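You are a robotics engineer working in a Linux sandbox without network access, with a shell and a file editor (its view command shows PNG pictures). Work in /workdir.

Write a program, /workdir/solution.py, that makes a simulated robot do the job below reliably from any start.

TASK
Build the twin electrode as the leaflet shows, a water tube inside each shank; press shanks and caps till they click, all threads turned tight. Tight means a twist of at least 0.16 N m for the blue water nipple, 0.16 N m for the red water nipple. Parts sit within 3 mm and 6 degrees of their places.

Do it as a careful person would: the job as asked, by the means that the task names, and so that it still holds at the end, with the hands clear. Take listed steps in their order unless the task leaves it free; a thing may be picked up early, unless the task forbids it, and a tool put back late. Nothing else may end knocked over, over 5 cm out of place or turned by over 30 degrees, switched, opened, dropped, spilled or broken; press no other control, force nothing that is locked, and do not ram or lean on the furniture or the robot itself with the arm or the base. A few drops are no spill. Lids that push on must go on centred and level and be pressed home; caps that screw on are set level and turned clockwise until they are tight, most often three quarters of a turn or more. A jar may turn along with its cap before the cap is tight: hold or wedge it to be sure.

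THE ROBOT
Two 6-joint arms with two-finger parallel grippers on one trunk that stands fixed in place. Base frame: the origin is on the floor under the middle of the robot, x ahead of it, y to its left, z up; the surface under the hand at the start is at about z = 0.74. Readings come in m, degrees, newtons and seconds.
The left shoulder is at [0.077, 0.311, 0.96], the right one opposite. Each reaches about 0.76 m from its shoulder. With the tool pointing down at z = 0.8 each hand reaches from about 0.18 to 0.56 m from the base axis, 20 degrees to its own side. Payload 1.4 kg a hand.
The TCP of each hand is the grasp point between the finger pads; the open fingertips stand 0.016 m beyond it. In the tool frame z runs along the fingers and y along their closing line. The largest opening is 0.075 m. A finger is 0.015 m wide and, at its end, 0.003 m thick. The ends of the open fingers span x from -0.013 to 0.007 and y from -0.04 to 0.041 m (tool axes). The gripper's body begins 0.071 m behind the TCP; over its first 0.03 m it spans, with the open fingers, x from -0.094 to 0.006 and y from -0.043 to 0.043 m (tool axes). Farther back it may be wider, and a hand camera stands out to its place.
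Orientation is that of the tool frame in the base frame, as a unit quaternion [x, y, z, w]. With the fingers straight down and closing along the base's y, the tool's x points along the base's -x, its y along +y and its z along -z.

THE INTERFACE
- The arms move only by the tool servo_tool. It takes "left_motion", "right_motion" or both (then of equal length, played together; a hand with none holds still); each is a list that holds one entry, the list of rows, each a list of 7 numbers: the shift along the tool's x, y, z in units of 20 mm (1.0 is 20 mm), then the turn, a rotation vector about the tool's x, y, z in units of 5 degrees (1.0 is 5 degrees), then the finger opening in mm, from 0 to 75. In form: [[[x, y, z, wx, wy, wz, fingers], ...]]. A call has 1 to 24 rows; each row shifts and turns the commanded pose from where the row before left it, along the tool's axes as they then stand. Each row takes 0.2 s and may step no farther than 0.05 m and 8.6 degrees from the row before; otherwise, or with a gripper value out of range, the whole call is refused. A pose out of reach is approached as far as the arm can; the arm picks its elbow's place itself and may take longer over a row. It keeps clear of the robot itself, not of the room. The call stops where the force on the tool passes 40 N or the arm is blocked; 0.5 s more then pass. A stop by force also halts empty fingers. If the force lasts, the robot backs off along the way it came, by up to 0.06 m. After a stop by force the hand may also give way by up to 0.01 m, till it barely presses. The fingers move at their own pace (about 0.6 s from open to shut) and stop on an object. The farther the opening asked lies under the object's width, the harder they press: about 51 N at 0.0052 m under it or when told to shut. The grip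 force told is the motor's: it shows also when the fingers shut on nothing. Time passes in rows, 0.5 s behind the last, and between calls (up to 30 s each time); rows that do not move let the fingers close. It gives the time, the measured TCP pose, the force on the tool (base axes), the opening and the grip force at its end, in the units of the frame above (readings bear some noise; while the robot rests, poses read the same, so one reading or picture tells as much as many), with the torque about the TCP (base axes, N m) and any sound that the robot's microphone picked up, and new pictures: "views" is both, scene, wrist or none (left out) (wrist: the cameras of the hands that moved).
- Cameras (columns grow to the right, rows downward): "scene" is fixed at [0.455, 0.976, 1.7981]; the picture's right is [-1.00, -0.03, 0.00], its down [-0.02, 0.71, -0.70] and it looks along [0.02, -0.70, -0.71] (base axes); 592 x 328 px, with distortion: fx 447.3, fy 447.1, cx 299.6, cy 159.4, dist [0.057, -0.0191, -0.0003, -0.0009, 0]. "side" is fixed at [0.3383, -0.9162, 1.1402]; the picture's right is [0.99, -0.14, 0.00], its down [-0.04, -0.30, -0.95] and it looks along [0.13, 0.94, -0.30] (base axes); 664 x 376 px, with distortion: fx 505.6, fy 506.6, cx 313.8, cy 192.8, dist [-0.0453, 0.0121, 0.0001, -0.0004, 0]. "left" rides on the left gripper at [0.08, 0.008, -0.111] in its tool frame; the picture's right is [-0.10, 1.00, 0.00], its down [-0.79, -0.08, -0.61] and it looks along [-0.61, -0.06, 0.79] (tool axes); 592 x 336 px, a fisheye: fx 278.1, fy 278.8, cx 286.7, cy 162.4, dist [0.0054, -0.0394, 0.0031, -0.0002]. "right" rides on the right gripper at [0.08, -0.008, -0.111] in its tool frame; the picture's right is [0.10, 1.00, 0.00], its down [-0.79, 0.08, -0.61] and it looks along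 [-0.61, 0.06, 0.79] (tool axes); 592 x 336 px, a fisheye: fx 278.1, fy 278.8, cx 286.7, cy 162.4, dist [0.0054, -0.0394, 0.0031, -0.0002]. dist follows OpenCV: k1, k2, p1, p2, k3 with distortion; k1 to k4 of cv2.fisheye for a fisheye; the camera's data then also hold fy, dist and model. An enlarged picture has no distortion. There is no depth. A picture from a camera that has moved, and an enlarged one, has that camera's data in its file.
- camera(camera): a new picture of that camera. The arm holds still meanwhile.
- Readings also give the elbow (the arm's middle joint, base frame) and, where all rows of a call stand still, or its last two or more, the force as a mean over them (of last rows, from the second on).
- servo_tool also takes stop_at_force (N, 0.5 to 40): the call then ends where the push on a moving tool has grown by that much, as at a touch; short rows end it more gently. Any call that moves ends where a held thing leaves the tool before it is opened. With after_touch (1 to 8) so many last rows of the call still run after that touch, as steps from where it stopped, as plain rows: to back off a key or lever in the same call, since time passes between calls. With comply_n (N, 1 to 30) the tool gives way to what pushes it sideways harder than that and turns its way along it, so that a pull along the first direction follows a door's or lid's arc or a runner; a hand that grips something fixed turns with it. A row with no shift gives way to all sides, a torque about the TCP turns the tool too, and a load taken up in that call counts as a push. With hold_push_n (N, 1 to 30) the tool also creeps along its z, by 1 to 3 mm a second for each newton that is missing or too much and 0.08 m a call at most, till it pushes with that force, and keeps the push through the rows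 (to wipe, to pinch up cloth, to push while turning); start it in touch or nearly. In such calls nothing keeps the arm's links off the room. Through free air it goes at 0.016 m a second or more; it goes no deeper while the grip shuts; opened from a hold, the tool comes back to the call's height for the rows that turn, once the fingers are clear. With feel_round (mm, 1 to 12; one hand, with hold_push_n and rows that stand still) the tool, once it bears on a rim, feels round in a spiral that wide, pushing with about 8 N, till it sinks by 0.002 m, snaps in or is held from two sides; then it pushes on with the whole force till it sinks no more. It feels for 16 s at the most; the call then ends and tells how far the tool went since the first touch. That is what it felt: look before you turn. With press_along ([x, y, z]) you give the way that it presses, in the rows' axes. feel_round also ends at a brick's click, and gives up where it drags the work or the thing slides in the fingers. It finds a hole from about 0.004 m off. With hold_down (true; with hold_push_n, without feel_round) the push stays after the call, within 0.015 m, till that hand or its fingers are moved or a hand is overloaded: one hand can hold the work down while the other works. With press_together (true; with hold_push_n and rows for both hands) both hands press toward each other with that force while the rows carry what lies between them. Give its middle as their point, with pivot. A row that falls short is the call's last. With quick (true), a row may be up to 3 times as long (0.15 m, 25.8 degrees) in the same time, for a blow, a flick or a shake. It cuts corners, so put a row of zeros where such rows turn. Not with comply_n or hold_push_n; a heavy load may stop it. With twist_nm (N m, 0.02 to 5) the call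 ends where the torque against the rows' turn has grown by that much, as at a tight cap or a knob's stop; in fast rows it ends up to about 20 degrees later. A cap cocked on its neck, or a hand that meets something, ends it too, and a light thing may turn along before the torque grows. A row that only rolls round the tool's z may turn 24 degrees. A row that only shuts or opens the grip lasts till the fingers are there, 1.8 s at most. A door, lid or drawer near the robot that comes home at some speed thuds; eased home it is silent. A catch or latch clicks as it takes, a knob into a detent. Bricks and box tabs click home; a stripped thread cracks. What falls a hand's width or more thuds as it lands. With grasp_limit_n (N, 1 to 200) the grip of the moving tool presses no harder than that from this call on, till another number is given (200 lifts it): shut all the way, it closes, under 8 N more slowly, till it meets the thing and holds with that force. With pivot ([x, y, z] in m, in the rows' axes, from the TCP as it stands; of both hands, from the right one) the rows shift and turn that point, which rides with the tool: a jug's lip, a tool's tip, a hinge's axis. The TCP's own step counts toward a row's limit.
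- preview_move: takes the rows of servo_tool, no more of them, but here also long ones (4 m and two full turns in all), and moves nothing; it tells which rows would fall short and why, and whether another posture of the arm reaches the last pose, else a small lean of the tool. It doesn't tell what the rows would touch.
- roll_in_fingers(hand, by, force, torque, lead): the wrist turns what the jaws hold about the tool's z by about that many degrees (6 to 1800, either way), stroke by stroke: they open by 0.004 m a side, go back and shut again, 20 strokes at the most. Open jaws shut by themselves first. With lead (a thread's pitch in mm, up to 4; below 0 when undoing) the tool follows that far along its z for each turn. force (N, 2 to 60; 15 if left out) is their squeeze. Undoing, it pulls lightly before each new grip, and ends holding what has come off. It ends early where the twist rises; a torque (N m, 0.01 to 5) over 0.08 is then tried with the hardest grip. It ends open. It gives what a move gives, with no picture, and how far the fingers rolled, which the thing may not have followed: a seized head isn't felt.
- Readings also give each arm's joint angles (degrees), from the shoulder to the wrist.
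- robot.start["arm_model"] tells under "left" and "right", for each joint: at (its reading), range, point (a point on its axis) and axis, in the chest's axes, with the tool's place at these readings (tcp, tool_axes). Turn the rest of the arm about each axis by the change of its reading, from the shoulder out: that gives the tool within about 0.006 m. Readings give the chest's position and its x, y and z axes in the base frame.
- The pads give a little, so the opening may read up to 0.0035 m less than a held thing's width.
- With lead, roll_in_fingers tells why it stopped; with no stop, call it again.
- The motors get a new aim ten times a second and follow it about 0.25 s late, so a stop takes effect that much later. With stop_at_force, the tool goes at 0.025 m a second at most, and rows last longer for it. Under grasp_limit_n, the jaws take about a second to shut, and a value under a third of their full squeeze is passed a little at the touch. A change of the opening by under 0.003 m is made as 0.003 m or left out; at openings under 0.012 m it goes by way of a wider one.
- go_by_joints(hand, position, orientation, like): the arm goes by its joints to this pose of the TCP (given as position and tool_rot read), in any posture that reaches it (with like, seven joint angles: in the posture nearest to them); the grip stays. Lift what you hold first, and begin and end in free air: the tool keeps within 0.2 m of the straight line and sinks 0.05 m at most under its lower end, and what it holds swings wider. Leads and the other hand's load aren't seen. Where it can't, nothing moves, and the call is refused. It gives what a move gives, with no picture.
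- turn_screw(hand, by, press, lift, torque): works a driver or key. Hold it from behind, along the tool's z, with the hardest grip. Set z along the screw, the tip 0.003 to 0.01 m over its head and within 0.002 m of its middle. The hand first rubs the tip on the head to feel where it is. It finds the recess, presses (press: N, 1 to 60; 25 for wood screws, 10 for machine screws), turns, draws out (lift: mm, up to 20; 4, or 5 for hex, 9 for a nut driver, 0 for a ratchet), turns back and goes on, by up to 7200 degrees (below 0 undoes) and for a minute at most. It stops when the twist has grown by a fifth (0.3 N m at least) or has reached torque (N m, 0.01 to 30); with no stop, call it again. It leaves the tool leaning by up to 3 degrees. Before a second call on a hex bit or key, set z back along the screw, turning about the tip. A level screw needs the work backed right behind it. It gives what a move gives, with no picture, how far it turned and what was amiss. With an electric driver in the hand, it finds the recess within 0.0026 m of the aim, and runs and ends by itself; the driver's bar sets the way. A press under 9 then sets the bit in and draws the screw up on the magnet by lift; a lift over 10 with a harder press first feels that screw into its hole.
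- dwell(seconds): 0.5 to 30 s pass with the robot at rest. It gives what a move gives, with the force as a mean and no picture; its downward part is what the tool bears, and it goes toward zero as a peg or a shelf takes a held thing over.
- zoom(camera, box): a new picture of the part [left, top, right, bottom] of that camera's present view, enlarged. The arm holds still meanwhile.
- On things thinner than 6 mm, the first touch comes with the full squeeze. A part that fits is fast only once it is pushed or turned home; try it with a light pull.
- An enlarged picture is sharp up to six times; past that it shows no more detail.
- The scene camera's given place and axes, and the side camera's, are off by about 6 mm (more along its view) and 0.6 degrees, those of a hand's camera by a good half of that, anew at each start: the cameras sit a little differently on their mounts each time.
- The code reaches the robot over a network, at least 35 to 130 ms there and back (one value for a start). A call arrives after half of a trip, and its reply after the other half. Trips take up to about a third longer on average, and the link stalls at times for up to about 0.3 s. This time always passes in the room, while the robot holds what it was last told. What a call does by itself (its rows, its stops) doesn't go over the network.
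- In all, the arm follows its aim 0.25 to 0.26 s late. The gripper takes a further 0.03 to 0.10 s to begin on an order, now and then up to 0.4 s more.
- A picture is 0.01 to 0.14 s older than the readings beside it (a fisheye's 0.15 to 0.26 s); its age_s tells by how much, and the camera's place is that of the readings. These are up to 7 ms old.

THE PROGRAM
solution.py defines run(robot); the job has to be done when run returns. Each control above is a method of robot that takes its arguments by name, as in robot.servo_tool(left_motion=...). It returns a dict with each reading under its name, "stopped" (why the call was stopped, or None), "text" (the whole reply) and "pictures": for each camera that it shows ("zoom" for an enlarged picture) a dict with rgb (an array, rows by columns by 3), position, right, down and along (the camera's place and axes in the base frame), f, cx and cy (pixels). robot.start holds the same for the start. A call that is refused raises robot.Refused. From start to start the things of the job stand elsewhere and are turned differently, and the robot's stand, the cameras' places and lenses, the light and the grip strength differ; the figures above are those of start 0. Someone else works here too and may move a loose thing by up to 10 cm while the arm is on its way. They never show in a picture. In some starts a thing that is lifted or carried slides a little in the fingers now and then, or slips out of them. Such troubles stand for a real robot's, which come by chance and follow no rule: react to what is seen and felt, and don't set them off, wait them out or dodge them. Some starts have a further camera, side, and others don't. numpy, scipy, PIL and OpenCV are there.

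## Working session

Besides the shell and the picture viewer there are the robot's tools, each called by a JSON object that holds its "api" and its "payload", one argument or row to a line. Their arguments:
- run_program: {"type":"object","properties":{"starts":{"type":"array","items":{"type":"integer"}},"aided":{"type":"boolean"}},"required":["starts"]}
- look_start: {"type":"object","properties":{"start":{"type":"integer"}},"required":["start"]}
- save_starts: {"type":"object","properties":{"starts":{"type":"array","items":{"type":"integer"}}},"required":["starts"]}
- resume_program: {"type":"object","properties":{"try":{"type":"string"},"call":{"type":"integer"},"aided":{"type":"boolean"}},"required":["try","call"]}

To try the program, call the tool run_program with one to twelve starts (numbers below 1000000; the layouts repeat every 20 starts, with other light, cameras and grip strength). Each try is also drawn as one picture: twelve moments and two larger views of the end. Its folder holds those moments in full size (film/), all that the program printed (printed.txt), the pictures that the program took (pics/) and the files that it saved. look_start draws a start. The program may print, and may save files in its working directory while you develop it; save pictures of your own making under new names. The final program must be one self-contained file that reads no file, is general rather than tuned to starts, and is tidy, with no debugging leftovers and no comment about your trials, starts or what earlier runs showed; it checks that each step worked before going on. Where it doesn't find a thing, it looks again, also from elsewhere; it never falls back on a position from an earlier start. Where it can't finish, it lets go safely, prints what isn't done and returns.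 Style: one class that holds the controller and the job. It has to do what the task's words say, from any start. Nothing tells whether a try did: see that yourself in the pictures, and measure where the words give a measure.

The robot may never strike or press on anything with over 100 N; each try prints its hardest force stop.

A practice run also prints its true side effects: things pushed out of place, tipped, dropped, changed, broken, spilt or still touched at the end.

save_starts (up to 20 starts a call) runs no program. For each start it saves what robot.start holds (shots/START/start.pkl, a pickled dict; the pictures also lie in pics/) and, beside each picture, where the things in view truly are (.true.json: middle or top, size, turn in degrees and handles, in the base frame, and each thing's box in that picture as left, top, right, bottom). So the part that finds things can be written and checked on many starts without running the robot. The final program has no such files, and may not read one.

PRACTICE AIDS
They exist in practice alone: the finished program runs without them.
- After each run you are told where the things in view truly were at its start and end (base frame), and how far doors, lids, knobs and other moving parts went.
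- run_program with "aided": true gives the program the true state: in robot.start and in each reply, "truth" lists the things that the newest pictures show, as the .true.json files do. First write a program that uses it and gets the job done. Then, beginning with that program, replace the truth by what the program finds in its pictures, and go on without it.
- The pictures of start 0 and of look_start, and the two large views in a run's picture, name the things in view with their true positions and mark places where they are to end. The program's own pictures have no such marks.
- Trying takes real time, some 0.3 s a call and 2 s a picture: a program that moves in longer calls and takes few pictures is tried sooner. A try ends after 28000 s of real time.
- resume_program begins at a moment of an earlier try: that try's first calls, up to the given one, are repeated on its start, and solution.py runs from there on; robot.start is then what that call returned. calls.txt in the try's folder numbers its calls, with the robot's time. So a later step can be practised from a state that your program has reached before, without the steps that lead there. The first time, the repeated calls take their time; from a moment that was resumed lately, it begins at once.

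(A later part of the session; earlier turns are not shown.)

```bash
cd /workdir && cat src/00_head.py src/05_shapes.py
```

```text
"""Builds the twin electrode with two soft arms, guided by their cameras.

Lengths are in mm and angles in degrees. The world frame is the base frame, moved up to the table top.
A pose is a 4 x 4 matrix. A part's frame has its origin in the middle of its lower end and z along its axis.
"""
import itertools
import math
from types import SimpleNamespace as Record

import cv2
import numpy as np
from scipy.optimize import least_squares
from scipy.spatial import ConvexHull
from scipy.spatial.transform import Rotation

RAD = math.pi / 180
TABLE = np.array([0.0, 0.0, 740.0])
HANDS = ('left', 'right')

# The arm: for each joint its place in the frame of the joint before, and its axis.
SHOULDERS = {'left': (60, 300, 220), 'right': (60, -300, 220)}
JOINTS = (((0, 0, 0), 2), ((20, 0, 0), 1), ((0, 0, 264), 1), ((-60, 0, 245), 1), ((0, 0, 74), 0), ((0, 0, 0), 2))
TCP = np.array([44.0, 0.0, 166.3])
LOWEST = np.array([-120, -60, 24, -83, -83, -113])
HIGHEST = np.array([120, 110, 168, 83, 83, 113])
STIFFNESS = np.array([75, 75, 80, 14, 14, 14]) * 1000 * RAD     # N mm per degree

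# The holder, in its own frame: x away from the robot, y toward the blue end.
HOLDER_TOP = 48.0
HOLES = {'blue': 90.0, 'long': 33.0, 'short': -33.0, 'red': -90.0}

# Each colour as a few shades: mean and spread of log(R/G), log(B/G) and log(G), taken relative to the green table.
SHADES = {
    'table': (((0.02, 0.01, -0.1), (0.05, 0.04, 0.3)), ((0.04, 0.01, -0.6), (0.07, 0.05, 0.35))),
    'red': (((1.25, 0.02, -0.85), (0.35, 0.11, 0.45)), ((1.75, -0.3, -1.65), (0.35, 0.18, 0.4))),
    'blue': (((-0.35, 0.73, -0.75), (0.2, 0.18, 0.4)), ((-0.05, 0.7, -0.2), (0.12, 0.14, 0.3))),
    'brass': (((0.5, -0.45, -0.4), (0.12, 0.18, 0.75)), ((0.27, -0.57, -0.6), (0.11, 0.2, 0.35)),
              ((0.75, -0.85, -0.5), (0.13, 0.3, 0.35))),
    'copper': (((0.58, 0.06, -0.3), (0.09, 0.05, 0.4)), ((0.3, -0.08, -0.6), (0.15, 0.07, 0.3)),
               ((0.4, 0.13, 0.3), (0.09, 0.05, 0.25)), ((0.85, -0.08, -1.1), (0.25, 0.1, 0.6))),
    'bronze': (((0.8, -0.25, -0.2), (0.09, 0.08, 0.25)), ((0.7, -0.35, -0.7), (0.25, 0.12, 0.3)),
               ((0.52, -0.06, 0.1), (0.16, 0.11, 0.35))),
    'white': (((0.34, 0.18, 0.2), (0.05, 0.04, 0.35)), ((0.23, 0.09, -0.4), (0.07, 0.05, 0.5))),
    'black': (((0.36, 0.25, -0.9), (0.05, 0.05, 0.35)), ((0.1, 0.08, -1.5), (0.17, 0.11, 0.45)),
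              ((0.32, 0.2, -0.4), (0.05, 0.04, 0.3))),
}


def pose(shift=(0, 0, 0), turn=(0, 0, 0)):
    """The pose with this place and this rotation vector."""
    matrix = np.eye(4)
    matrix[:3, :3] = cv2.Rodrigues(np.array(turn, float) * RAD)[0]
    matrix[:3, 3] = shift
    return matrix


def inverse(matrix):
    result = np.eye(4)
    result[:3, :3] = matrix[:3, :3].T
    result[:3, 3] = -matrix[:3, 3] @ matrix[:3, :3]
    return result


def apply(matrix, points):
    return np.asarray(points, float) @ matrix[:3, :3].T + matrix[:3, 3]


def turn_of(matrix):
    return Rotation.from_matrix(matrix[:3, :3]).as_rotvec() / RAD


def about(point, shift=(0, 0, 0), turn=(0, 0, 0)):
    """The motion that turns about a point and then shifts."""
    return pose(np.add(point, shift), turn) @ pose(np.negative(point))


def leaning(place, heading, tilt):
    """The tool pose whose fingers point down, swung by tilt toward heading, with the camera underneath."""
    return pose(place, (0, 0, heading)) @ pose(turn=(0, 180 - tilt, 0))


def bearing(vector):
    return math.atan2(vector[1], vector[0]) / RAD


def unit(vector):
    return vector / (np.linalg.norm(vector, axis=-1, keepdims=True) + 1e-12)


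def ring(radius, z, y=0.0, sides=32):
    angle = np.arange(sides) * 2 * np.pi / sides
    return np.c_[radius * np.cos(angle), y + radius * np.sin(angle), np.full(sides, z)]


def turned(*profile, sides=32):
    """The corners of a convex body of revolution, from (height, radius) pairs."""
    return np.vstack([ring(radius, z, sides=sides) for z, radius in profile])


def box(xs, ys, zs, chamfer=0.0):
    cut = np.array([chamfer, -chamfer])
    return np.array([*itertools.product(xs + cut, ys, zs), *itertools.product(xs, ys + cut, zs)], float)


def solid(pieces, marks=(), spacing=2.0):
    """A shape made of convex (colour, corners) pieces, with their planes and with points along all edges.

    marks are (closed line, normal) pairs: rims of holes and borders of labels on the faces.
    """
    planes, lines = [], []
    for index, (_, corners) in enumerate(pieces):
        hull = ConvexHull(corners)
        planes.append(np.unique(hull.equations.round(5), axis=0))
        normal = hull.equations[:, :3]
        for face, corner in zip(*np.nonzero(hull.neighbors > np.arange(len(normal))[:, None])):
            other = hull.neighbors[face, corner]
            cosine = normal[face] @ normal[other]
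            if cosine < 0.9999:
                ends = corners[np.delete(hull.simplices[face], corner)]
                lines.append([*ends[0], *ends[1], *normal[face], *normal[other], cosine < 0.6, index])
    for loop, normal in marks:
        lines += [[*a, *b, *normal, *normal, True, -1] for a, b in zip(loop, np.roll(loop, 1, axis=0))]
    lines = np.array(lines, float)
    counts = np.ceil(np.linalg.norm(lines[:, 3:6] - lines[:, :3], axis=1) / spacing).astype(int)
    share = np.concatenate([(np.arange(count) + 0.5) / count for count in counts])[:, None]
    lines = np.repeat(lines, counts, axis=0)
    points = lines[:, :3] * (1 - share) + lines[:, 3:6] * share
    corners = np.vstack([corners for _, corners in pieces])
    centre = (corners.min(0) + corners.max(0)) / 2
    skin = np.vstack([corners, points])
    skin = skin[np.unique(np.round(skin / (2 * spacing)), axis=0, return_index=True)[1]]
    return Record(pieces=pieces, planes=np.vstack(planes), starts=np.cumsum([0] + [len(p) for p in planes[:-1]]),
                  points=points, tangents=unit(lines[:, 3:6] - lines[:, :3]), normals=lines[:, 6:12].reshape(-1, 2, 3),
                  crease=lines[:, 12] > 0, piece=lines[:, 13].astype(int), sharp=np.ones(len(points), bool), skin=skin,
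                  centre=centre, radius=np.linalg.norm(corners - centre, axis=1).max())


class TwinElectrode:
    """The controller of both arms and the job that they do."""

    # ------------------------------------------------------------------ what is known beforehand

    def __init__(self, robot):
        self.robot = robot
        self.cameras = {name: Record(name=name, lens=picture, mount=self.given_pose(picture), error=np.zeros(6),
                                     tcps=[])
                        for name, picture in robot.start['pictures'].items()}
        self.arms = {name: Record(name=name, offsets=np.zeros(6), opening=75.0, load=None) for name in HANDS}
        self.read(robot.start)
        for arm in self.arms.values():
            arm.aim = arm.reading
            camera = self.cameras[arm.name]
            camera.mount = inverse(arm.reading) @ camera.mount
        self.hand_shapes = {}
        self.holder = Record(name='holder', shape=self.holder_shape(), pose=None)
        self.slab = Record(name='slab', shape=solid([('dark', box((0, 162), (-425, 425), (45, 125)))], spacing=10),
                           pose=pose())
        block = solid([('black', box((-25, 25), (-75, 75), (0, 21), 4))], spacing=3)
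        self.blocks = [Record(name='block', kind='block', model='block', shape=block, colour='black', area=7500,
                              width=30, tilts=(0,), pose=None, quality=0.0, state='loose') for _ in range(2)]
        self.parts = self.part_list()
        self.sightings = []

    @staticmethod
    def holder_shape():
        up, front = (0, 0, 1), (-1, 0, 0)
        marks = [(ring(6.3 if abs(y) > 50 else 9.0, HOLDER_TOP, y), up) for y in HOLES.values()]
        marks += [(ring(radius, HOLDER_TOP, HOLES['blue']), up) for radius in (14.2, 18.0)]
        marks += [(np.array([(-30, y - 18, 26.7), (-30, y + 18, 26.7), (-30, y + 18, 40.7), (-30, y - 18, 40.7)]),
                   front) for y in HOLES.values()]
        pieces = [('orange', box((-30, 30), (-115, 115), (8, HOLDER_TOP), 4)),
                  ('steel', box((-45, 45), (-139, 139), (0, 8)))]
        pieces += [('steel', turned((8, 6.2), (13, 6.2), sides=12) + (x, y, 0)) for x in (-34, 34) for y in (-128, 128)]
        shape = solid(pieces, marks, spacing=3)
        shape.sharp = shape.piece < 2
        return shape

    @staticmethod
    def part_list():
        """The twelve loose parts in the leaflet's order.

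        tilts: the ways it can rest on the table. width and hold: diameter and height of the place to grip.
        entry and seat: the height of its lower end over the table where it meets its counterpart, and at home.
        """
        def add(name, kind, pieces, bores, **facts):
            length = max(corners[:, 2].max() for _, corners in pieces)
            shape = solid(pieces, [(ring(radius, length * end), (0, 0, 2 * end - 1)) for end, radius in bores])
            shape.sharp = shape.piece != (1 if kind == 'shank' else len(pieces))
            parts.append(Record(name=name, kind=kind, hole=name.split()[0], shape=shape, length=length,
                                model=kind if kind in ('sleeve', 'cap') else name, colour=pieces[len(pieces) // 2][0],
                                area=length * facts['width'], pose=None, quality=0.0, state='loose', **facts))

        parts, sizes = [], (('long', 98), ('short', 74))
        for colour in ('blue', 'red'):
            add(f'{colour} water nipple', 'nipple',
                [('brass', turned((0, 5.2), (0.8, 5.8), (10, 5.8))), (colour, turned((10, 13), (24, 13))),
                 ('brass', turned((24, 5.4), (38.3, 5.4), (40, 4.2)))],
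                [], tilts=(90, 117, 55), width=26, hold=19, entry=48, seat=38)
        for colour in ('blue', 'red'):
            add(f'{colour} dust cap', 'dust cap', [(colour, turned((0, 9), (19, 9), (20, 8)))],
                [], tilts=(0, 90), width=18, hold=15, entry=78, seat=62)
        for size, length in sizes:
            add(f'{size} water tube', 'tube', [('brass', turned((0, 4), (length - 4, 4)))],
                [], tilts=(90,), width=8, hold=length - 20, entry=32, seat=16)
        for size, length in sizes:
            add(f'{size} shank', 'shank',
                [('copper', turned((0, 7.3), (1, 8.2), (15, 8.8))), ('copper', turned((15, 13.2), (27, 13.2))),
                 ('copper', turned((27, 9.6), (length - 10, 9.6), (length - 9, 8.6))),
                 ('copper', turned((length - 9, 5.5), (length, 5.2)))],
                [], tilts=(93,), width=19.2, hold=46, entry=length + 12, seat=33)
        for size, length in sizes:
            add(f'{size} shank\'s sleeve', 'sleeve', [('white', turned((0, 14), (24, 14)))],
                [(0, 10.4), (1, 10.4)], tilts=(0, 90), width=28, hold=17, entry=length + 33, seat=60)
        for size, length in sizes:
            add(f'{size} shank\'s welding cap', 'cap',
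                [('bronze', turned((0, 8), (13.5, 8), (16, 7.1), (18, 5.6), (20, 3)))],
                [], tilts=(90, 0), width=16, hold=10, entry=length + 33, seat=length + 24)
        return parts

    def hand_shape(self, opening):
        """The gripper with its camera, in the tool frame."""
        opening = round(opening)
        if opening not in self.hand_shapes:
            # Cuts across a finger: z, then its span in x, then its span in y beyond half the opening.
            cuts = ((16, (-6, 5.7), (0, 2.8)), (-12, (-28.2, 6.6), (0, 7)), (-33, (-46, 6.6), (1.6, 15.7)),
                    (-56, (-92, 6.6), (2, 25)), (-66, (-92, 6.6), (2, 25)))
            pieces = [np.array([(x, side * (opening / 2 + y), z) for z, xs, ys in pair for x in xs for y in ys])
                      for pair in zip(cuts, cuts[1:]) for side in (-1, 1)]
            pieces += [box((-96, 7), (-46, 46), (-88, -62)), turned((-200, 32), (-88, 32), sides=8) + (-44, 0, 0),
                       box((-15, 66), (-12, 12), (-130, -114)), box((72, 102), (-21, 21), (-136, -104))]
            shape = solid([('dark', corners) for corners in pieces], spacing=3)
            shape.sharp = (shape.points[:, 2] > -32) & (np.abs(shape.points[:, 2] + 12) > 0.1)
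            self.hand_shapes[opening] = shape
        return self.hand_shapes[opening]
```

```bash
cd /workdir && cat src/10_motion.py
```

```text
    # ------------------------------------------------------------------ kinematics

    @staticmethod
    def frames(arm, angles):
        """The frames of the six joints and of the tool."""
        frame, chain = pose(SHOULDERS[arm.name]), []
        for (shift, axis), angle in zip(JOINTS, angles):
            frame = frame @ pose(shift, np.eye(3)[axis] * angle)
            chain.append(frame)
        return chain + [frame @ pose(TCP)]

    def tool_at(self, arm, angles):
        return self.frames(arm, angles)[-1]

    @staticmethod
    def angles_for(arm, tool):
        """The joint angles for a tool pose; the elbow is straight where the pose lies too far away."""
        x, y, z = tool[:3, 3] - tool[:3, :3] @ TCP - SHOULDERS[arm.name]
        swing = math.atan2(y, x)
        cos, sin = math.cos(swing), math.sin(swing)
        across = cos * tool[1] - sin * tool[0]
        pitch = math.atan2(cos * tool[0, 2] + sin * tool[1, 2], tool[2, 2]) % (2 * math.pi)
        out, up = math.hypot(x, y) - 20 - 74 * math.sin(pitch), z - 74 * math.cos(pitch)
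        upper, fore = 264, math.hypot(60, 245)
        bend = math.acos(min(1.0, max(-1.0, (out ** 2 + up ** 2 - upper ** 2 - fore ** 2) / (2 * upper * fore))))
        shoulder = math.atan2(out, up) - math.atan2(fore * math.sin(bend), upper + fore * math.cos(bend))
        elbow = bend + math.atan2(60, 245)
        return np.array([swing, shoulder, elbow, pitch - shoulder - elbow, -math.asin(min(1.0, max(-1.0, across[2]))),
                         math.atan2(across[0], across[1])]) / RAD

    def slack(self, arm, tool):
        """How many degrees the joints stay inside their ranges at a true tool pose."""
        angles = self.angles_for(arm, tool)
        read = angles - arm.offsets
        return min((np.minimum(angles, read) - LOWEST).min(), (HIGHEST - np.maximum(angles, read)).min())

    def as_read(self, arm, tool):
        """What the robot reads when its tool truly has this pose."""
        return self.tool_at(arm, self.angles_for(arm, tool) - arm.offsets)

    # ------------------------------------------------------------------ moving

    def read(self, reply):
        """Takes in the readings of a reply."""
        self.reply = reply
        for name, arm in self.arms.items():
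            arm.reading = pose(np.multiply(reply[name + '_position'], 1000) - TABLE)
            arm.reading[:3, :3] = Rotation.from_quat(reply[name + '_tool_rot']).as_matrix()
            arm.angles = self.angles_for(arm, arm.reading) + arm.offsets
            arm.pose = self.tool_at(arm, arm.angles)
            arm.width = reply[name + '_width'] * 1000
            arm.force = np.array(reply[name + '_ft_force'])
            if arm.load:
                arm.load.pose = arm.pose @ arm.load.in_hand

    def send(self, arm, targets, **options):
        """Steps the tool through poses given as the robot reads them. Returns why it stopped early, or None."""
        for first in range(0, len(targets), 24):
            rows = []
            for target in targets[first:first + 24]:
                step = inverse(arm.aim) @ target
                rows.append([*(step[:3, 3] / 20).tolist(), *(turn_of(step) / 5).tolist(), float(arm.opening)])
                arm.aim = target
            self.read(self.robot.servo_tool(**{arm.name + '_motion': [rows]}, views='none', **options))
            if self.reply['stopped']:
                arm.aim = arm.reading
                return self.reply['stopped']
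        return None

    @staticmethod
    def between(start, end, stride, swing=8.0):
        """Poses along the straight way from start to end, without start."""
        shift, turn = end[:3, 3] - start[:3, 3], turn_of(inverse(start) @ end)
        count = math.ceil(max(np.linalg.norm(shift) / stride, np.linalg.norm(turn) / swing, 1))
        return [pose(shift * k / count) @ start @ pose(turn=turn * k / count) for k in range(1, count + 1)]

    def glide(self, arm, tool, stride=15.0, **options):
        """Moves the tool straight to a true pose."""
        return self.send(arm, self.between(arm.aim, self.as_read(arm, tool), stride), **options)

    def settle(self, arm, tool, tolerance=0.7, tries=5):
        """Moves to a true pose nearby, and makes up for the joints' friction until the tool is there."""
        self.glide(arm, tool)
        for _ in range(tries):
            miss = inverse(tool) @ arm.pose
            if np.linalg.norm(miss[:3, 3]) < tolerance and np.linalg.norm(turn_of(miss)) < 1.5 * tolerance:
                break
            arm.aim = arm.reading
            self.glide(arm, tool)

    def grip(self, arm, opening, **options):
        """Sets the fingers and waits until they are there."""
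        arm.opening = min(75.0, opening)
        return self.send(arm, [arm.aim] * 2, **options)

    def sweep(self, arm, start, end, stride=40.0, swing=8.0):
        """Joint angles along the way on which all joints turn evenly from start to end, without start."""
        count = 1
        while True:
            way = np.linspace(start, end, count + 1)
            tools = [self.tool_at(arm, angles) for angles in way]
            steps = [inverse(a) @ b for a, b in zip(tools, tools[1:])]
            over = max(max(np.linalg.norm(step[:3, 3]) / stride, np.linalg.norm(turn_of(step)) / swing) for step in steps)
            if over <= 1:
                return list(way[1:])
            count = math.ceil(count * over)

    def raised(self, arm, tool, height):
        """Joint angles with the tool at least this high, and drawn in as far as that needs."""
        inward = unit(np.r_[np.subtract(SHOULDERS[arm.name], tool[:3, 3])[:2], 0])
        for pull in (0, 20, 50, 100, -50, -100):
            lifted = pose(inward * pull + (0, 0, max(0, height - tool[2, 3]))) @ tool
            if self.slack(arm, lifted) > -2:
                return self.angles_for(arm, lifted)
        return self.angles_for(arm, tool)

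    def route(self, arm, tool):
        """The corners of a low way to a true pose that keeps clear of everything, or None."""
        start, end = arm.angles, self.angles_for(arm, tool)
        room = self.obstacles(arm)
        opening = max(arm.width, arm.opening)

        def free(angles):
            return self.clearance(room, self.tool_at(arm, angles), opening, arm.load, arm)

        ends = [(self.tool_at(arm, angles)[:3, 3], free(angles) - 2) for angles in (start, end)]

        def passable(a, b):
            for angles in self.sweep(arm, a, b, 12, 5):
                place = self.tool_at(arm, angles)[:3, 3]
                if free(angles) < min([18] + [gap + 0.15 * np.linalg.norm(place - at) for at, gap in ends]):
                    return False
            return True

        if passable(start, end):
            return [end]
        home = self.angles_for(arm, self.rest_pose(arm))
        for detour, height in itertools.product(([], [home]), (70, 110, 150, 190, 230, 280)):
            corners = [start, self.raised(arm, arm.pose, height), *detour, self.raised(arm, tool, height), end]
            if all(passable(a, b) for a, b in zip(corners, corners[1:])):
                return corners[1:]
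        return None

    def travel(self, arm, tool):
        """Takes the tool to a true pose, round whatever is in the way; the other arm makes room if it must."""
        corners = self.route(arm, tool)
        other = self.other(arm)
        if corners is None and not self.resting(other):
            self.rest(other)
            corners = self.route(arm, tool)
        if corners is None:
            raise RuntimeError(f'the {arm.name} arm finds no free way')
        angles, targets = self.angles_for(arm, arm.aim), []
        for corner in corners:
            targets += [self.tool_at(arm, step) for step in self.sweep(arm, angles, corner - arm.offsets)]
            angles = corner - arm.offsets
        stop = self.send(arm, targets)
        if stop:
            raise RuntimeError(f'the {arm.name} arm was stopped: {stop}')

    def other(self, arm):
        return self.arms[HANDS[arm.name == 'left']]

    @staticmethod
    def rest_pose(arm):
        side = 1 if arm.name == 'left' else -1
        return leaning((250, side * 370, 260), side * 20, 0)

    def resting(self, arm):
        return np.linalg.norm(arm.pose[:3, 3] - self.rest_pose(arm)[:3, 3]) < 30

    def rest(self, arm):
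        if not self.resting(arm):
            self.travel(arm, self.rest_pose(arm))

    # ------------------------------------------------------------------ keeping clear

    def things(self):
        """All things whose place is known."""
        return [thing for thing in (self.holder, self.slab, *self.blocks, *self.parts) if thing.pose is not None]

    def arm_balls(self, arm, angles):
        """Balls (x, y, z, radius) that enclose the arm from the elbow to the fingertips."""
        chain = self.frames(arm, angles)
        balls = [(2, (0, 0, 0), 55), (2, (-55, 0, 70), 45), (2, (-60, 0, 150), 45), (3, (0, 0, 0), 55),
                 (4, (0, 0, 0), 45), (4, (-65, 0, 0), 48), (6, (-44, 0, -125), 40), (6, (-44, 0, -65), 72),
                 (6, (-12, 0, -15), 48), (6, (30, 0, -120), 22), (6, (87, 0, -120), 28)]
        return np.array([[*apply(chain[link], centre), radius] for link, centre, radius in balls])

    def obstacles(self, arm, without=()):
        """What an arm has to keep clear of."""
        things = [thing for thing in self.things() if thing is not arm.load and not any(thing is t for t in without)]
        other = self.other(arm)
        return Record(points=np.vstack([apply(thing.pose, thing.shape.skin) for thing in things]),
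                      large=[(inverse(thing.pose), thing.shape) for thing in things if thing.shape.radius > 60],
                      balls=self.arm_balls(other, other.angles))

    @staticmethod
    def distance(shape, points):
        """About how far the nearest of some points lies outside a shape, up to 40."""
        points = points[np.linalg.norm(points - shape.centre, axis=1) < shape.radius + 40]
        if not len(points):
            return 40.0
        heights = points @ shape.planes[:, :3].T + shape.planes[:, 3]
        return min(40.0, np.maximum.reduceat(heights, shape.starts, axis=1).min())

    def gap(self, room, shape, place):
        """How near a shape at a pose comes to the table and the obstacles."""
        skin = apply(place, shape.skin)
        return min(skin[:, 2].min(), self.distance(shape, apply(inverse(place), room.points)),
                   *(self.distance(large, apply(back, skin)) for back, large in room.large))

    def clearance(self, room, tool, opening, load=None, arm=None):
        """How near the hand comes to anything; with load also the held part, with arm also to the other arm."""
        gap = self.gap(room, self.hand_shape(opening), tool)
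        if load:
            gap = min(gap, self.gap(room, load.shape, tool @ load.in_hand))
        if arm:
            balls = self.arm_balls(arm, self.angles_for(arm, tool))
            apart = np.linalg.norm(balls[:, None, :3] - room.balls[:, :3], axis=2) - balls[:, 3:] - room.balls[:, 3]
            gap = min(gap, apart.min() - 10)
        return gap
```

```bash
cd /workdir && cat src/20_see.py src/25_calibrate.py
```

```text
    # ------------------------------------------------------------------ pictures

    @staticmethod
    def given_pose(picture):
        left, _, right = np.linalg.svd(np.array([picture['right'], picture['down'], picture['along']], float).T)
        given = pose(np.multiply(picture['position'], 1000) - TABLE)
        given[:3, :3] = left @ right
        return given

    def camera_pose(self, name, tool=None):
        """Where a camera truly is; for a hand's camera, with the tool at this pose or as it stands."""
        camera = self.cameras[name]
        if tool is None:
            tool = self.arms[name].pose if name in HANDS else pose()
        return tool @ camera.mount @ pose(camera.error[:3], camera.error[3:])

    def through_lens(self, name, points):
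        """The pixels of a camera's plain picture for points in its frame."""
        lens = self.cameras[name].lens
        matrix = np.array([[lens['f'], 0, lens['cx']], [0, lens.get('fy', lens['f']), lens['cy']], [0, 0, 1.0]])
        project = cv2.fisheye.projectPoints if lens.get('model') == 'fisheye' else cv2.projectPoints
        terms = np.array(lens.get('dist', np.zeros(4)), float)
        return project(np.array(points, float).reshape(-1, 1, 3), np.zeros(3), np.zeros(3), matrix, terms)[0][:, 0]

    def look(self, name, target, radius):
        """An enlarged picture of the ball with this radius round a target."""
        point = apply(inverse(self.camera_pose(name)), target)
        point[2] = max(point[2], 0.3 * np.linalg.norm(point))
        lens = self.cameras[name].lens
        size = np.array(lens['rgb'].shape[1::-1])
        half = max(lens['f'] * radius / np.linalg.norm(point), 50 if name in HANDS else size[1] / 12)
        half = min(half, size[1] / 2) * (np.ones(2) if name in HANDS else size / size[1])
        middle = np.clip(self.through_lens(name, point)[0], half, size - half)
        reply = self.robot.zoom(camera=name, box=[int(edge) for edge in (*(middle - half), *(middle + half))])
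        return self.view_of(name, reply['pictures']['zoom'])

    def view_of(self, name, picture):
        """A picture with its camera's best known pose and with the hands as they stand in it."""
        angles = None
        if name in HANDS:
            angles = self.angles_for(self.arms[name], self.given_pose(picture) @ inverse(self.cameras[name].mount))
        tools = {hand: self.tool_at(arm, angles + arm.offsets) if hand == name else arm.pose
                 for hand, arm in self.arms.items()}
        lab = cv2.cvtColor(picture['rgb'].astype(np.float32) / 255, cv2.COLOR_RGB2Lab) * np.float32([0.8, 1, 1])
        return Record(camera=name, rgb=picture['rgb'], lab=cv2.GaussianBlur(lab, (0, 0), 0.8), f=picture['f'],
                      centre=np.array([picture['cx'], picture['cy']]), angles=angles,
                      pose=self.camera_pose(name, tools.get(name)),
                      hands=[Record(shape=self.hand_shape(self.arms[hand].width), pose=tools[hand]) for hand in HANDS],
                      balls=np.vstack([self.arm_balls(arm, arm.angles)[:6] for arm in self.arms.values()]))

    @staticmethod
    def pixels(view, points):
        """Where points of the world lie in a view."""
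        seen = apply(inverse(view.pose), points)
        return seen[..., :2] / np.maximum(seen[..., 2:], 1.0) * view.f + view.centre

    @staticmethod
    def on_level(view, pixels, height):
        """The points at a height that some pixels of a view show."""
        flat = (np.asarray(pixels, float) - view.centre) / view.f
        rays = np.concatenate([flat, np.ones_like(flat[..., :1])], axis=-1) @ view.pose[:3, :3].T
        return view.pose[:3, 3] + rays * (height - view.pose[2, 3]) / np.minimum(rays[..., 2:], -1e-3)

    @staticmethod
    def behind(eye, points, thing, margin):
        """Which points a thing, grown by a margin, hides from an eye."""
        back, shape = inverse(thing.pose), thing.shape
        eye, points = apply(back, eye), apply(back, points)
        near = np.linalg.norm(np.cross(unit(points - eye), shape.centre - eye), axis=1) < shape.radius + margin + 1
        hidden = np.zeros(len(points), bool)
        if near.any():
            height = points[near] @ shape.planes[:, :3].T + shape.planes[:, 3] - margin
            rise = (eye - points[near]) @ shape.planes[:, :3].T
            crossing = -height / np.where(np.abs(rise) < 1e-9, 1e-9, rise)
            enters = np.maximum.reduceat(np.where(rise < 0, crossing, 0), shape.starts, axis=1)
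            leaves = np.minimum.reduceat(np.where(rise < 0, 1, crossing), shape.starts, axis=1)
            hidden[near] = ((np.maximum(enters, 0) < leaves) & (leaves < 1)).any(axis=1)
        return hidden

    def in_sight(self, eye, points, hands, balls, things):
        """Which points an eye sees past the hands, the arms and some things."""
        rays = points - eye
        along = np.clip((balls[:, :3] - eye) @ rays.T / (rays ** 2).sum(1), 0, 1)
        seen = (np.linalg.norm(eye + along[..., None] * rays - balls[:, None, :3], axis=2) > balls[:, 3:]).all(axis=0)
        for hand in hands:
            seen &= ~self.behind(eye, points, hand, 0.8)
        for thing in things:
            seen &= ~self.behind(eye, points, thing, -0.3)
        return seen

    def edges(self, view, thing):
        """The points of a thing's edges that a view shows, with their pixels and the normals there."""
        shape, eye = thing.shape, view.pose[:3, 3]
        facing = (shape.normals * (apply(inverse(thing.pose), eye) - shape.points)[:, None]).sum(2) > 0
        index = np.flatnonzero(shape.sharp & ((facing[:, 0] != facing[:, 1]) | shape.crease & facing.any(axis=1)))
        points = apply(thing.pose, shape.points[index])
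        pixels = self.pixels(view, points)
        keep = ((pixels > 3) & (pixels < np.array(view.lab.shape[1::-1]) - 4)).all(axis=1)
        if keep.any():
            hands, others = ([item for item in items if item is not thing] for items in (view.hands, self.things()))
            keep[keep] = self.in_sight(eye, points[keep], hands, view.balls, [thing] + others)
        index, points, pixels = index[keep], points[keep], pixels[keep]
        along = unit(self.pixels(view, points + 0.1 * shape.tangents[index] @ thing.pose[:3, :3].T) - pixels)
        return shape.points[index], pixels, along[:, ::-1] * (-1, 1)

    @staticmethod
    def search(view, pixels, normals, reach, turns, scales=(1,)):
        """Shifts and turns an outline to where the picture has most edges of the same directions."""
        step = 4 if reach > 30 else 2
        small = cv2.resize(view.lab, None, fx=1 / step, fy=1 / step, interpolation=cv2.INTER_AREA)
        dx, dy = (cv2.Sobel(small, cv2.CV_32F, *order) / 8 for order in ((1, 0), (0, 1)))
        xx, yy, xy = (dx * dx).sum(2), (dy * dy).sum(2), (dx * dy).sum(2)
        strength, direction = 1 - 3 / (np.sqrt(xx + yy) + 3), 0.5 * np.arctan2(2 * xy, xx - yy)
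        span = int(reach / step)
        maps = [np.pad(cv2.GaussianBlur(strength * np.cos(direction - k * np.pi / 12) ** 8, (0, 0), 1.0), 2 * span + 1,
                       constant_values=0.1) for k in range(12)]
        middle, best, found = pixels.mean(0), -1, pixels
        for turn, scale in itertools.product(turns, scales):
            moved = (pixels - middle) @ pose(turn=(0, 0, turn))[:2, :2].T * scale + middle
            bins = np.round((np.arctan2(normals[:, 1], normals[:, 0]) + turn * RAD) * 12 / np.pi).astype(int) % 12
            cells = np.clip(np.round((moved + 0.5) / step - 0.5), -span, np.add(small.shape[1::-1], span - 1))
            score = sum(maps[k][y:y + 2 * span + 1, x:x + 2 * span + 1]
                        for k, (x, y) in zip(bins, cells.astype(int) + span + 1))
            if score.max() > best:
                best = score.max()
                found = moved + step * (np.array(np.unravel_index(score.argmax(), score.shape))[::-1] - span)
        return found

    @staticmethod
    def match(view, pixels, normals, reach):
        """For each pixel the best edge within reach along its normal, and how clear that edge is (0 to 1)."""
        step = 0.5 if reach < 8 else 1.0
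        offsets = np.arange(-reach - 1, reach + 1.01, step)
        line = pixels[:, None] + offsets[:, None] * normals[:, None]
        profile = sum(cv2.remap(view.lab, (line + side * normals[:, None, ::-1] * (1, -1)).astype(np.float32), None,
                                cv2.INTER_LINEAR, borderMode=cv2.BORDER_REPLICATE) for side in (-1.5, 0, 1.5)) / 3
        slope = np.linalg.norm(profile[:, 2:] - profile[:, :-2], axis=2) / (2 * step)
        before, peak, after, offsets = slope[:, :-2], slope[:, 1:-1], slope[:, 2:], offsets[2:-2]
        merit = ((peak >= before) & (peak > after)) * peak / (peak + 3) * np.exp(-0.5 * (offsets / reach) ** 2)
        at = np.arange(len(pixels)), merit.argmax(1)
        curve = np.minimum(before[at] - 2 * peak[at] + after[at], -1e-6)
        shift = offsets[at[1]] + step * np.clip(0.5 * (before[at] - after[at]) / curve, -1, 1)
        return pixels + shift[:, None] * normals, (merit[at] > 0) * np.clip((peak[at] - 0.6) / 2.5, 0, 1)

    def adjust(self, loose, links, scale):
        """Moves views and things, each held back by its spread, so that points come to lie on their pixel lines."""
        column = {id(item): slice(6 * k, 6 * k + 6) for k, item in enumerate(loose)}
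        spread = np.concatenate([item.spread for item in loose])
        for _ in range(4):
            matrix, pull = np.diag(spread ** -2.0), np.concatenate([item.moved for item in loose]) / spread ** 2
            for view, thing, points, normals, targets, weights in links:
                relative = inverse(view.pose) @ thing.pose
                seen = apply(relative, points)
                flat = seen[:, :2] / seen[:, 2:]
                miss = ((flat * view.f + view.centre - targets) * normals).sum(1)
                slope = view.f / seen[:, 2:] * np.c_[normals, -(normals * flat).sum(1)]
                rows = np.zeros((len(points), len(spread)))
                if id(view) in column:
                    rows[:, column[id(view)]] = -np.c_[slope, np.cross(seen, slope) * RAD]
                if id(thing) in column:
                    local = slope @ relative[:3, :3]
                    rows[:, column[id(thing)]] = np.c_[local, np.cross(points - thing.shape.centre, local) * RAD]
                trust = weights / (scale * (1 + (miss / scale) ** 2)) ** 2
                matrix += rows.T @ (rows * trust[:, None])
                pull += rows.T @ (trust * miss)
            change = np.linalg.solve(matrix, pull)
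            for item in loose:
                item.moved = item.moved - change[column[id(item)]]
                pivot = item.shape.centre if hasattr(item, 'shape') else np.zeros(3)
                item.pose = item.guess @ about(pivot, item.moved[:3], item.moved[3:])

    @staticmethod
    def loosen(item, shift, turn):
        """Lets a view or a thing move from its present pose, by about so much along and about its own axes."""
        item.guess, item.moved = item.pose, np.zeros(6)
        item.spread = np.r_[np.ones(3) * shift, np.ones(3) * turn]
        return item

    def snap(self, loose, views, thing, reach, turns, scales=(1,)):
        """Brings a thing's outline roughly onto its picture in each view; reach is in mm."""
        links = []
        for view in views:
            points, pixels, normals = self.edges(view, thing)
            if len(points) >= 8:
                every = slice(None, None, 1 + len(points) // 200)
                points, pixels, normals = points[every], pixels[every], normals[every]
                span = reach * view.f / np.linalg.norm(apply(thing.pose, points.mean(0)) - view.pose[:3, 3])
                found = self.search(view, pixels, normals, min(span, 140), turns, scales)
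                links += [(view, thing, points, np.tile(axis, (len(points), 1)), found, 8.0) for axis in np.eye(2)]
        self.adjust(loose, links, 40)

    def refine(self, loose, views, things, reaches=(10, 6, 4, 3, 2)):
        """Fits the things' edges to the pictures. Returns, by view and thing, the share of edge points that fit."""
        for reach in reaches:
            links = []
            for view, thing in itertools.product(views, things):
                points, pixels, normals = self.edges(view, thing)
                if len(points):
                    links.append((view, thing, points, normals, *self.match(view, pixels, normals, reach)))
            self.adjust(loose, links, reach / 2 + 0.3)
        shares = np.zeros((len(views), len(things)))
        for view, thing, points, normals, targets, weights in links:
            miss = ((self.pixels(view, apply(thing.pose, points)) - targets) * normals).sum(1)
            at = [v is view for v in views].index(True), [t is thing for t in things].index(True)
            shares[at] = (weights * (np.abs(miss) < 1.2)).sum() / max(len(points), 12)
        return shares

    # ------------------------------------------------------------------ the holder as a yardstick

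    def viewpoint(self, arm, target, heading, dip, distance, off_axis=22):
        """The tool pose whose camera sees a target from a distance, looking along heading and dip (0 is down)."""
        tool = leaning((0, 0, 0), heading, dip - off_axis)
        eye = target - leaning((0, 0, 0), heading, dip)[:3, 2] * distance
        return pose(eye - self.camera_pose(arm.name, tool)[:3, 3]) @ tool

    def outward(self, arm, place):
        """The heading from an arm's shoulder to a place."""
        return bearing(np.subtract(place, SHOULDERS[arm.name]))

    def find_holder(self):
        """Finds the orange block in a picture of a fixed camera."""
        for name in [name for name in self.cameras if name not in HANDS]:
            view = self.look(name, (450, 100, 0), 1000)
            grid = np.stack(np.meshgrid(np.arange(100, 900, 4), np.arange(-700, 800, 4), 42), axis=-1)[:, :, 0]
            plan = cv2.remap(view.lab, self.pixels(view, grid).astype(np.float32), None, cv2.INTER_LINEAR)
            orange = ((plan[..., 1] > 12) & (plan[..., 2] > 10)).astype(np.float32)
            x, y = np.mgrid[-160:161:4, -160:161:4][::-1]
            best, found = 0, None
            for yaw in range(-90, 90, 4):
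                across = np.abs(x * math.cos(yaw * RAD) + y * math.sin(yaw * RAD))
                along = np.abs(y * math.cos(yaw * RAD) - x * math.sin(yaw * RAD))
                inner, outer = (across < 30) & (along < 115), (across < 55) & (along < 140)
                score = cv2.filter2D(orange, -1, np.float32(inner / inner.sum() - (outer & ~inner) / (outer & ~inner).sum()))
                if score.max() > best:
                    best, found = score.max(), pose(grid.reshape(-1, 3)[score.argmax()] * (1, 1, 0), (0, 0, yaw))
            if best < 0.4:
                continue
            if found[:2, 0] @ found[:2, 3] < 0:
                found = found @ pose(turn=(0, 0, 180))
            self.holder.pose = found
            view = self.look(name, apply(found, (0, 0, 30)), 130)
            loose = [self.loosen(self.holder, (15, 15, 0.01), (0.01, 0.01, 5)), self.loosen(view, 3, 0.1)]
            self.snap(loose, [view], self.holder, 30, (-6, -3, 0, 3, 6))
            if self.refine(loose, [view], [self.holder], (12, 8, 5, 3, 2))[0, 0] > 0.4:
                return
        raise RuntimeError('the holder is not found')

    def sight_holder(self, name, reach):
        """Takes a picture of the holder and learns from it where the camera truly is."""
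        view = self.look(name, apply(self.holder.pose, (0, 0, 30)), 150)
        guess, best, found = view.pose, 0, None
        for scale in (1, 0.95, 1.05):
            view.pose = guess
            loose = [self.loosen(view, 10, 3)]
            self.snap(loose, [view], self.holder, reach, (-6, -3, 0, 3, 6), (scale,))
            self.snap(loose, [view], self.holder, 10, (-1, 0, 1), (0.98, 1, 1.02))
            share = self.refine(loose, [view], [self.holder], (16, 12, 8, 5, 3, 2))[0, 0]
            if share > best:
                best, found = share, view.pose
            if best > 0.75:
                break
        if best < 0.5:
            return None
        self.sightings.append(Record(camera=name, angles=view.angles, relative=inverse(self.holder.pose) @ found))
        if name in HANDS:
            view.pose = guess
            self.sight_fingers(view)
        self.calibrate()
        view.pose = self.holder.pose @ self.sightings[-1].relative
        return view

    def sight_fingers(self, view):
        """Learns from the outline of the open fingers where the TCP lies before the hand's camera."""
        hand, guess = view.hands[HANDS.index(view.camera)], view.pose
        for scale in (1, 0.97, 1.03, 0.94, 1.06):
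            view.pose = guess
            loose = [self.loosen(view, 4, 0.3)]
            self.snap(loose, [view], hand, 9, (0,), (scale - 0.01, scale + 0.01))
            if len(self.edges(view, hand)[0]) > 90 and self.refine(loose, [view], [hand])[0, 0] > 0.7:
                self.cameras[view.camera].tcps.append(apply(inverse(view.pose), hand.pose[:3, 3]))
                return

    def calibrate(self):
        """Finds the holder's pose, the joints' offsets and the cameras' errors that explain all sightings."""
        names = list(self.cameras)
        arms = list(self.arms.values())
        spread = np.r_[[100, 100, 30], [1.0, 1.0, 1.5, 2.5, 2.5, 2.5] * 2,
                       np.ravel([[3] * 3 + [0.35] * 3 if name in HANDS else [6] * 3 + [0.6] * 3 for name in names])]
        centre = self.holder.pose

        def misses(values):
            self.holder.pose = centre @ pose((*values[:2], 0), (0, 0, values[2]))
            for arm, offsets in zip(arms, values[3:15].reshape(2, 6)):
                arm.offsets = offsets.copy()
            for name, error in zip(names, values[15:].reshape(-1, 6)):
                self.cameras[name].error = error.copy()
            result = [values / spread]
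            for sighting in self.sightings:
                arm = self.arms.get(sighting.camera)
                tool = self.tool_at(arm, sighting.angles + arm.offsets) if arm else None
                miss = inverse(self.holder.pose) @ self.camera_pose(sighting.camera, tool) @ inverse(sighting.relative)
                near = np.r_[miss[:3, 3] / 1.0, turn_of(miss) / 0.3] * (1.0 if arm else 0.5)
                result.append(near / (1 + (near @ near) / 16) ** 0.25)
            for name in HANDS:
                if self.cameras[name].tcps:
                    tcp = inverse(self.camera_pose(name, pose()))[:3, 3]
                    result.append((tcp - np.median(self.cameras[name].tcps, axis=0)) / 0.4)
            return np.concatenate(result)

        values = np.r_[0, 0, 0, np.ravel([arm.offsets for arm in arms]),
                       np.ravel([self.cameras[name].error for name in names])]
        misses(least_squares(misses, values, x_scale=spread, ftol=1e-4, max_nfev=15).x)
        for arm in arms:
            arm.angles = self.angles_for(arm, arm.reading) + arm.offsets
            arm.pose = self.tool_at(arm, arm.angles)

    def calibrate_arm(self, arm):
        """Looks at the holder from several sides, to learn how the arm's readings differ from the truth."""
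        target = apply(self.holder.pose, (0, 0, 30))
        outward = self.outward(arm, target)
        good = []
        for turn, dip in ((0, 50), (35, 40), (25, 72), (-25, 70), (-35, 40), (0, 25), (15, 55), (-15, 55)):
            for less, distance in itertools.product((1, 0.6, 0.3), (300, 340, 390, 450, 520, 600)):
                tool = self.viewpoint(arm, target, outward + turn * less, dip, distance)
                if (tool[2, 3] > 150 and self.slack(arm, tool) > 2 and self.camera_pose(arm.name, tool)[2, 3] > 165
                        and self.clearance(self.obstacles(arm), tool, 75, arm=arm) > 35):
                    self.travel(arm, tool)
                    self.grip(arm, 75)
                    view = self.sight_holder(arm.name, 25 if len(good) > 1 else 70)
                    good += [view] if view else []
                    break
            if len(good) == 6:
                break
        if len(good) < 3:
            raise RuntimeError(f'the {arm.name} camera does not make out the holder')
        self.rest(arm)
        return good
```

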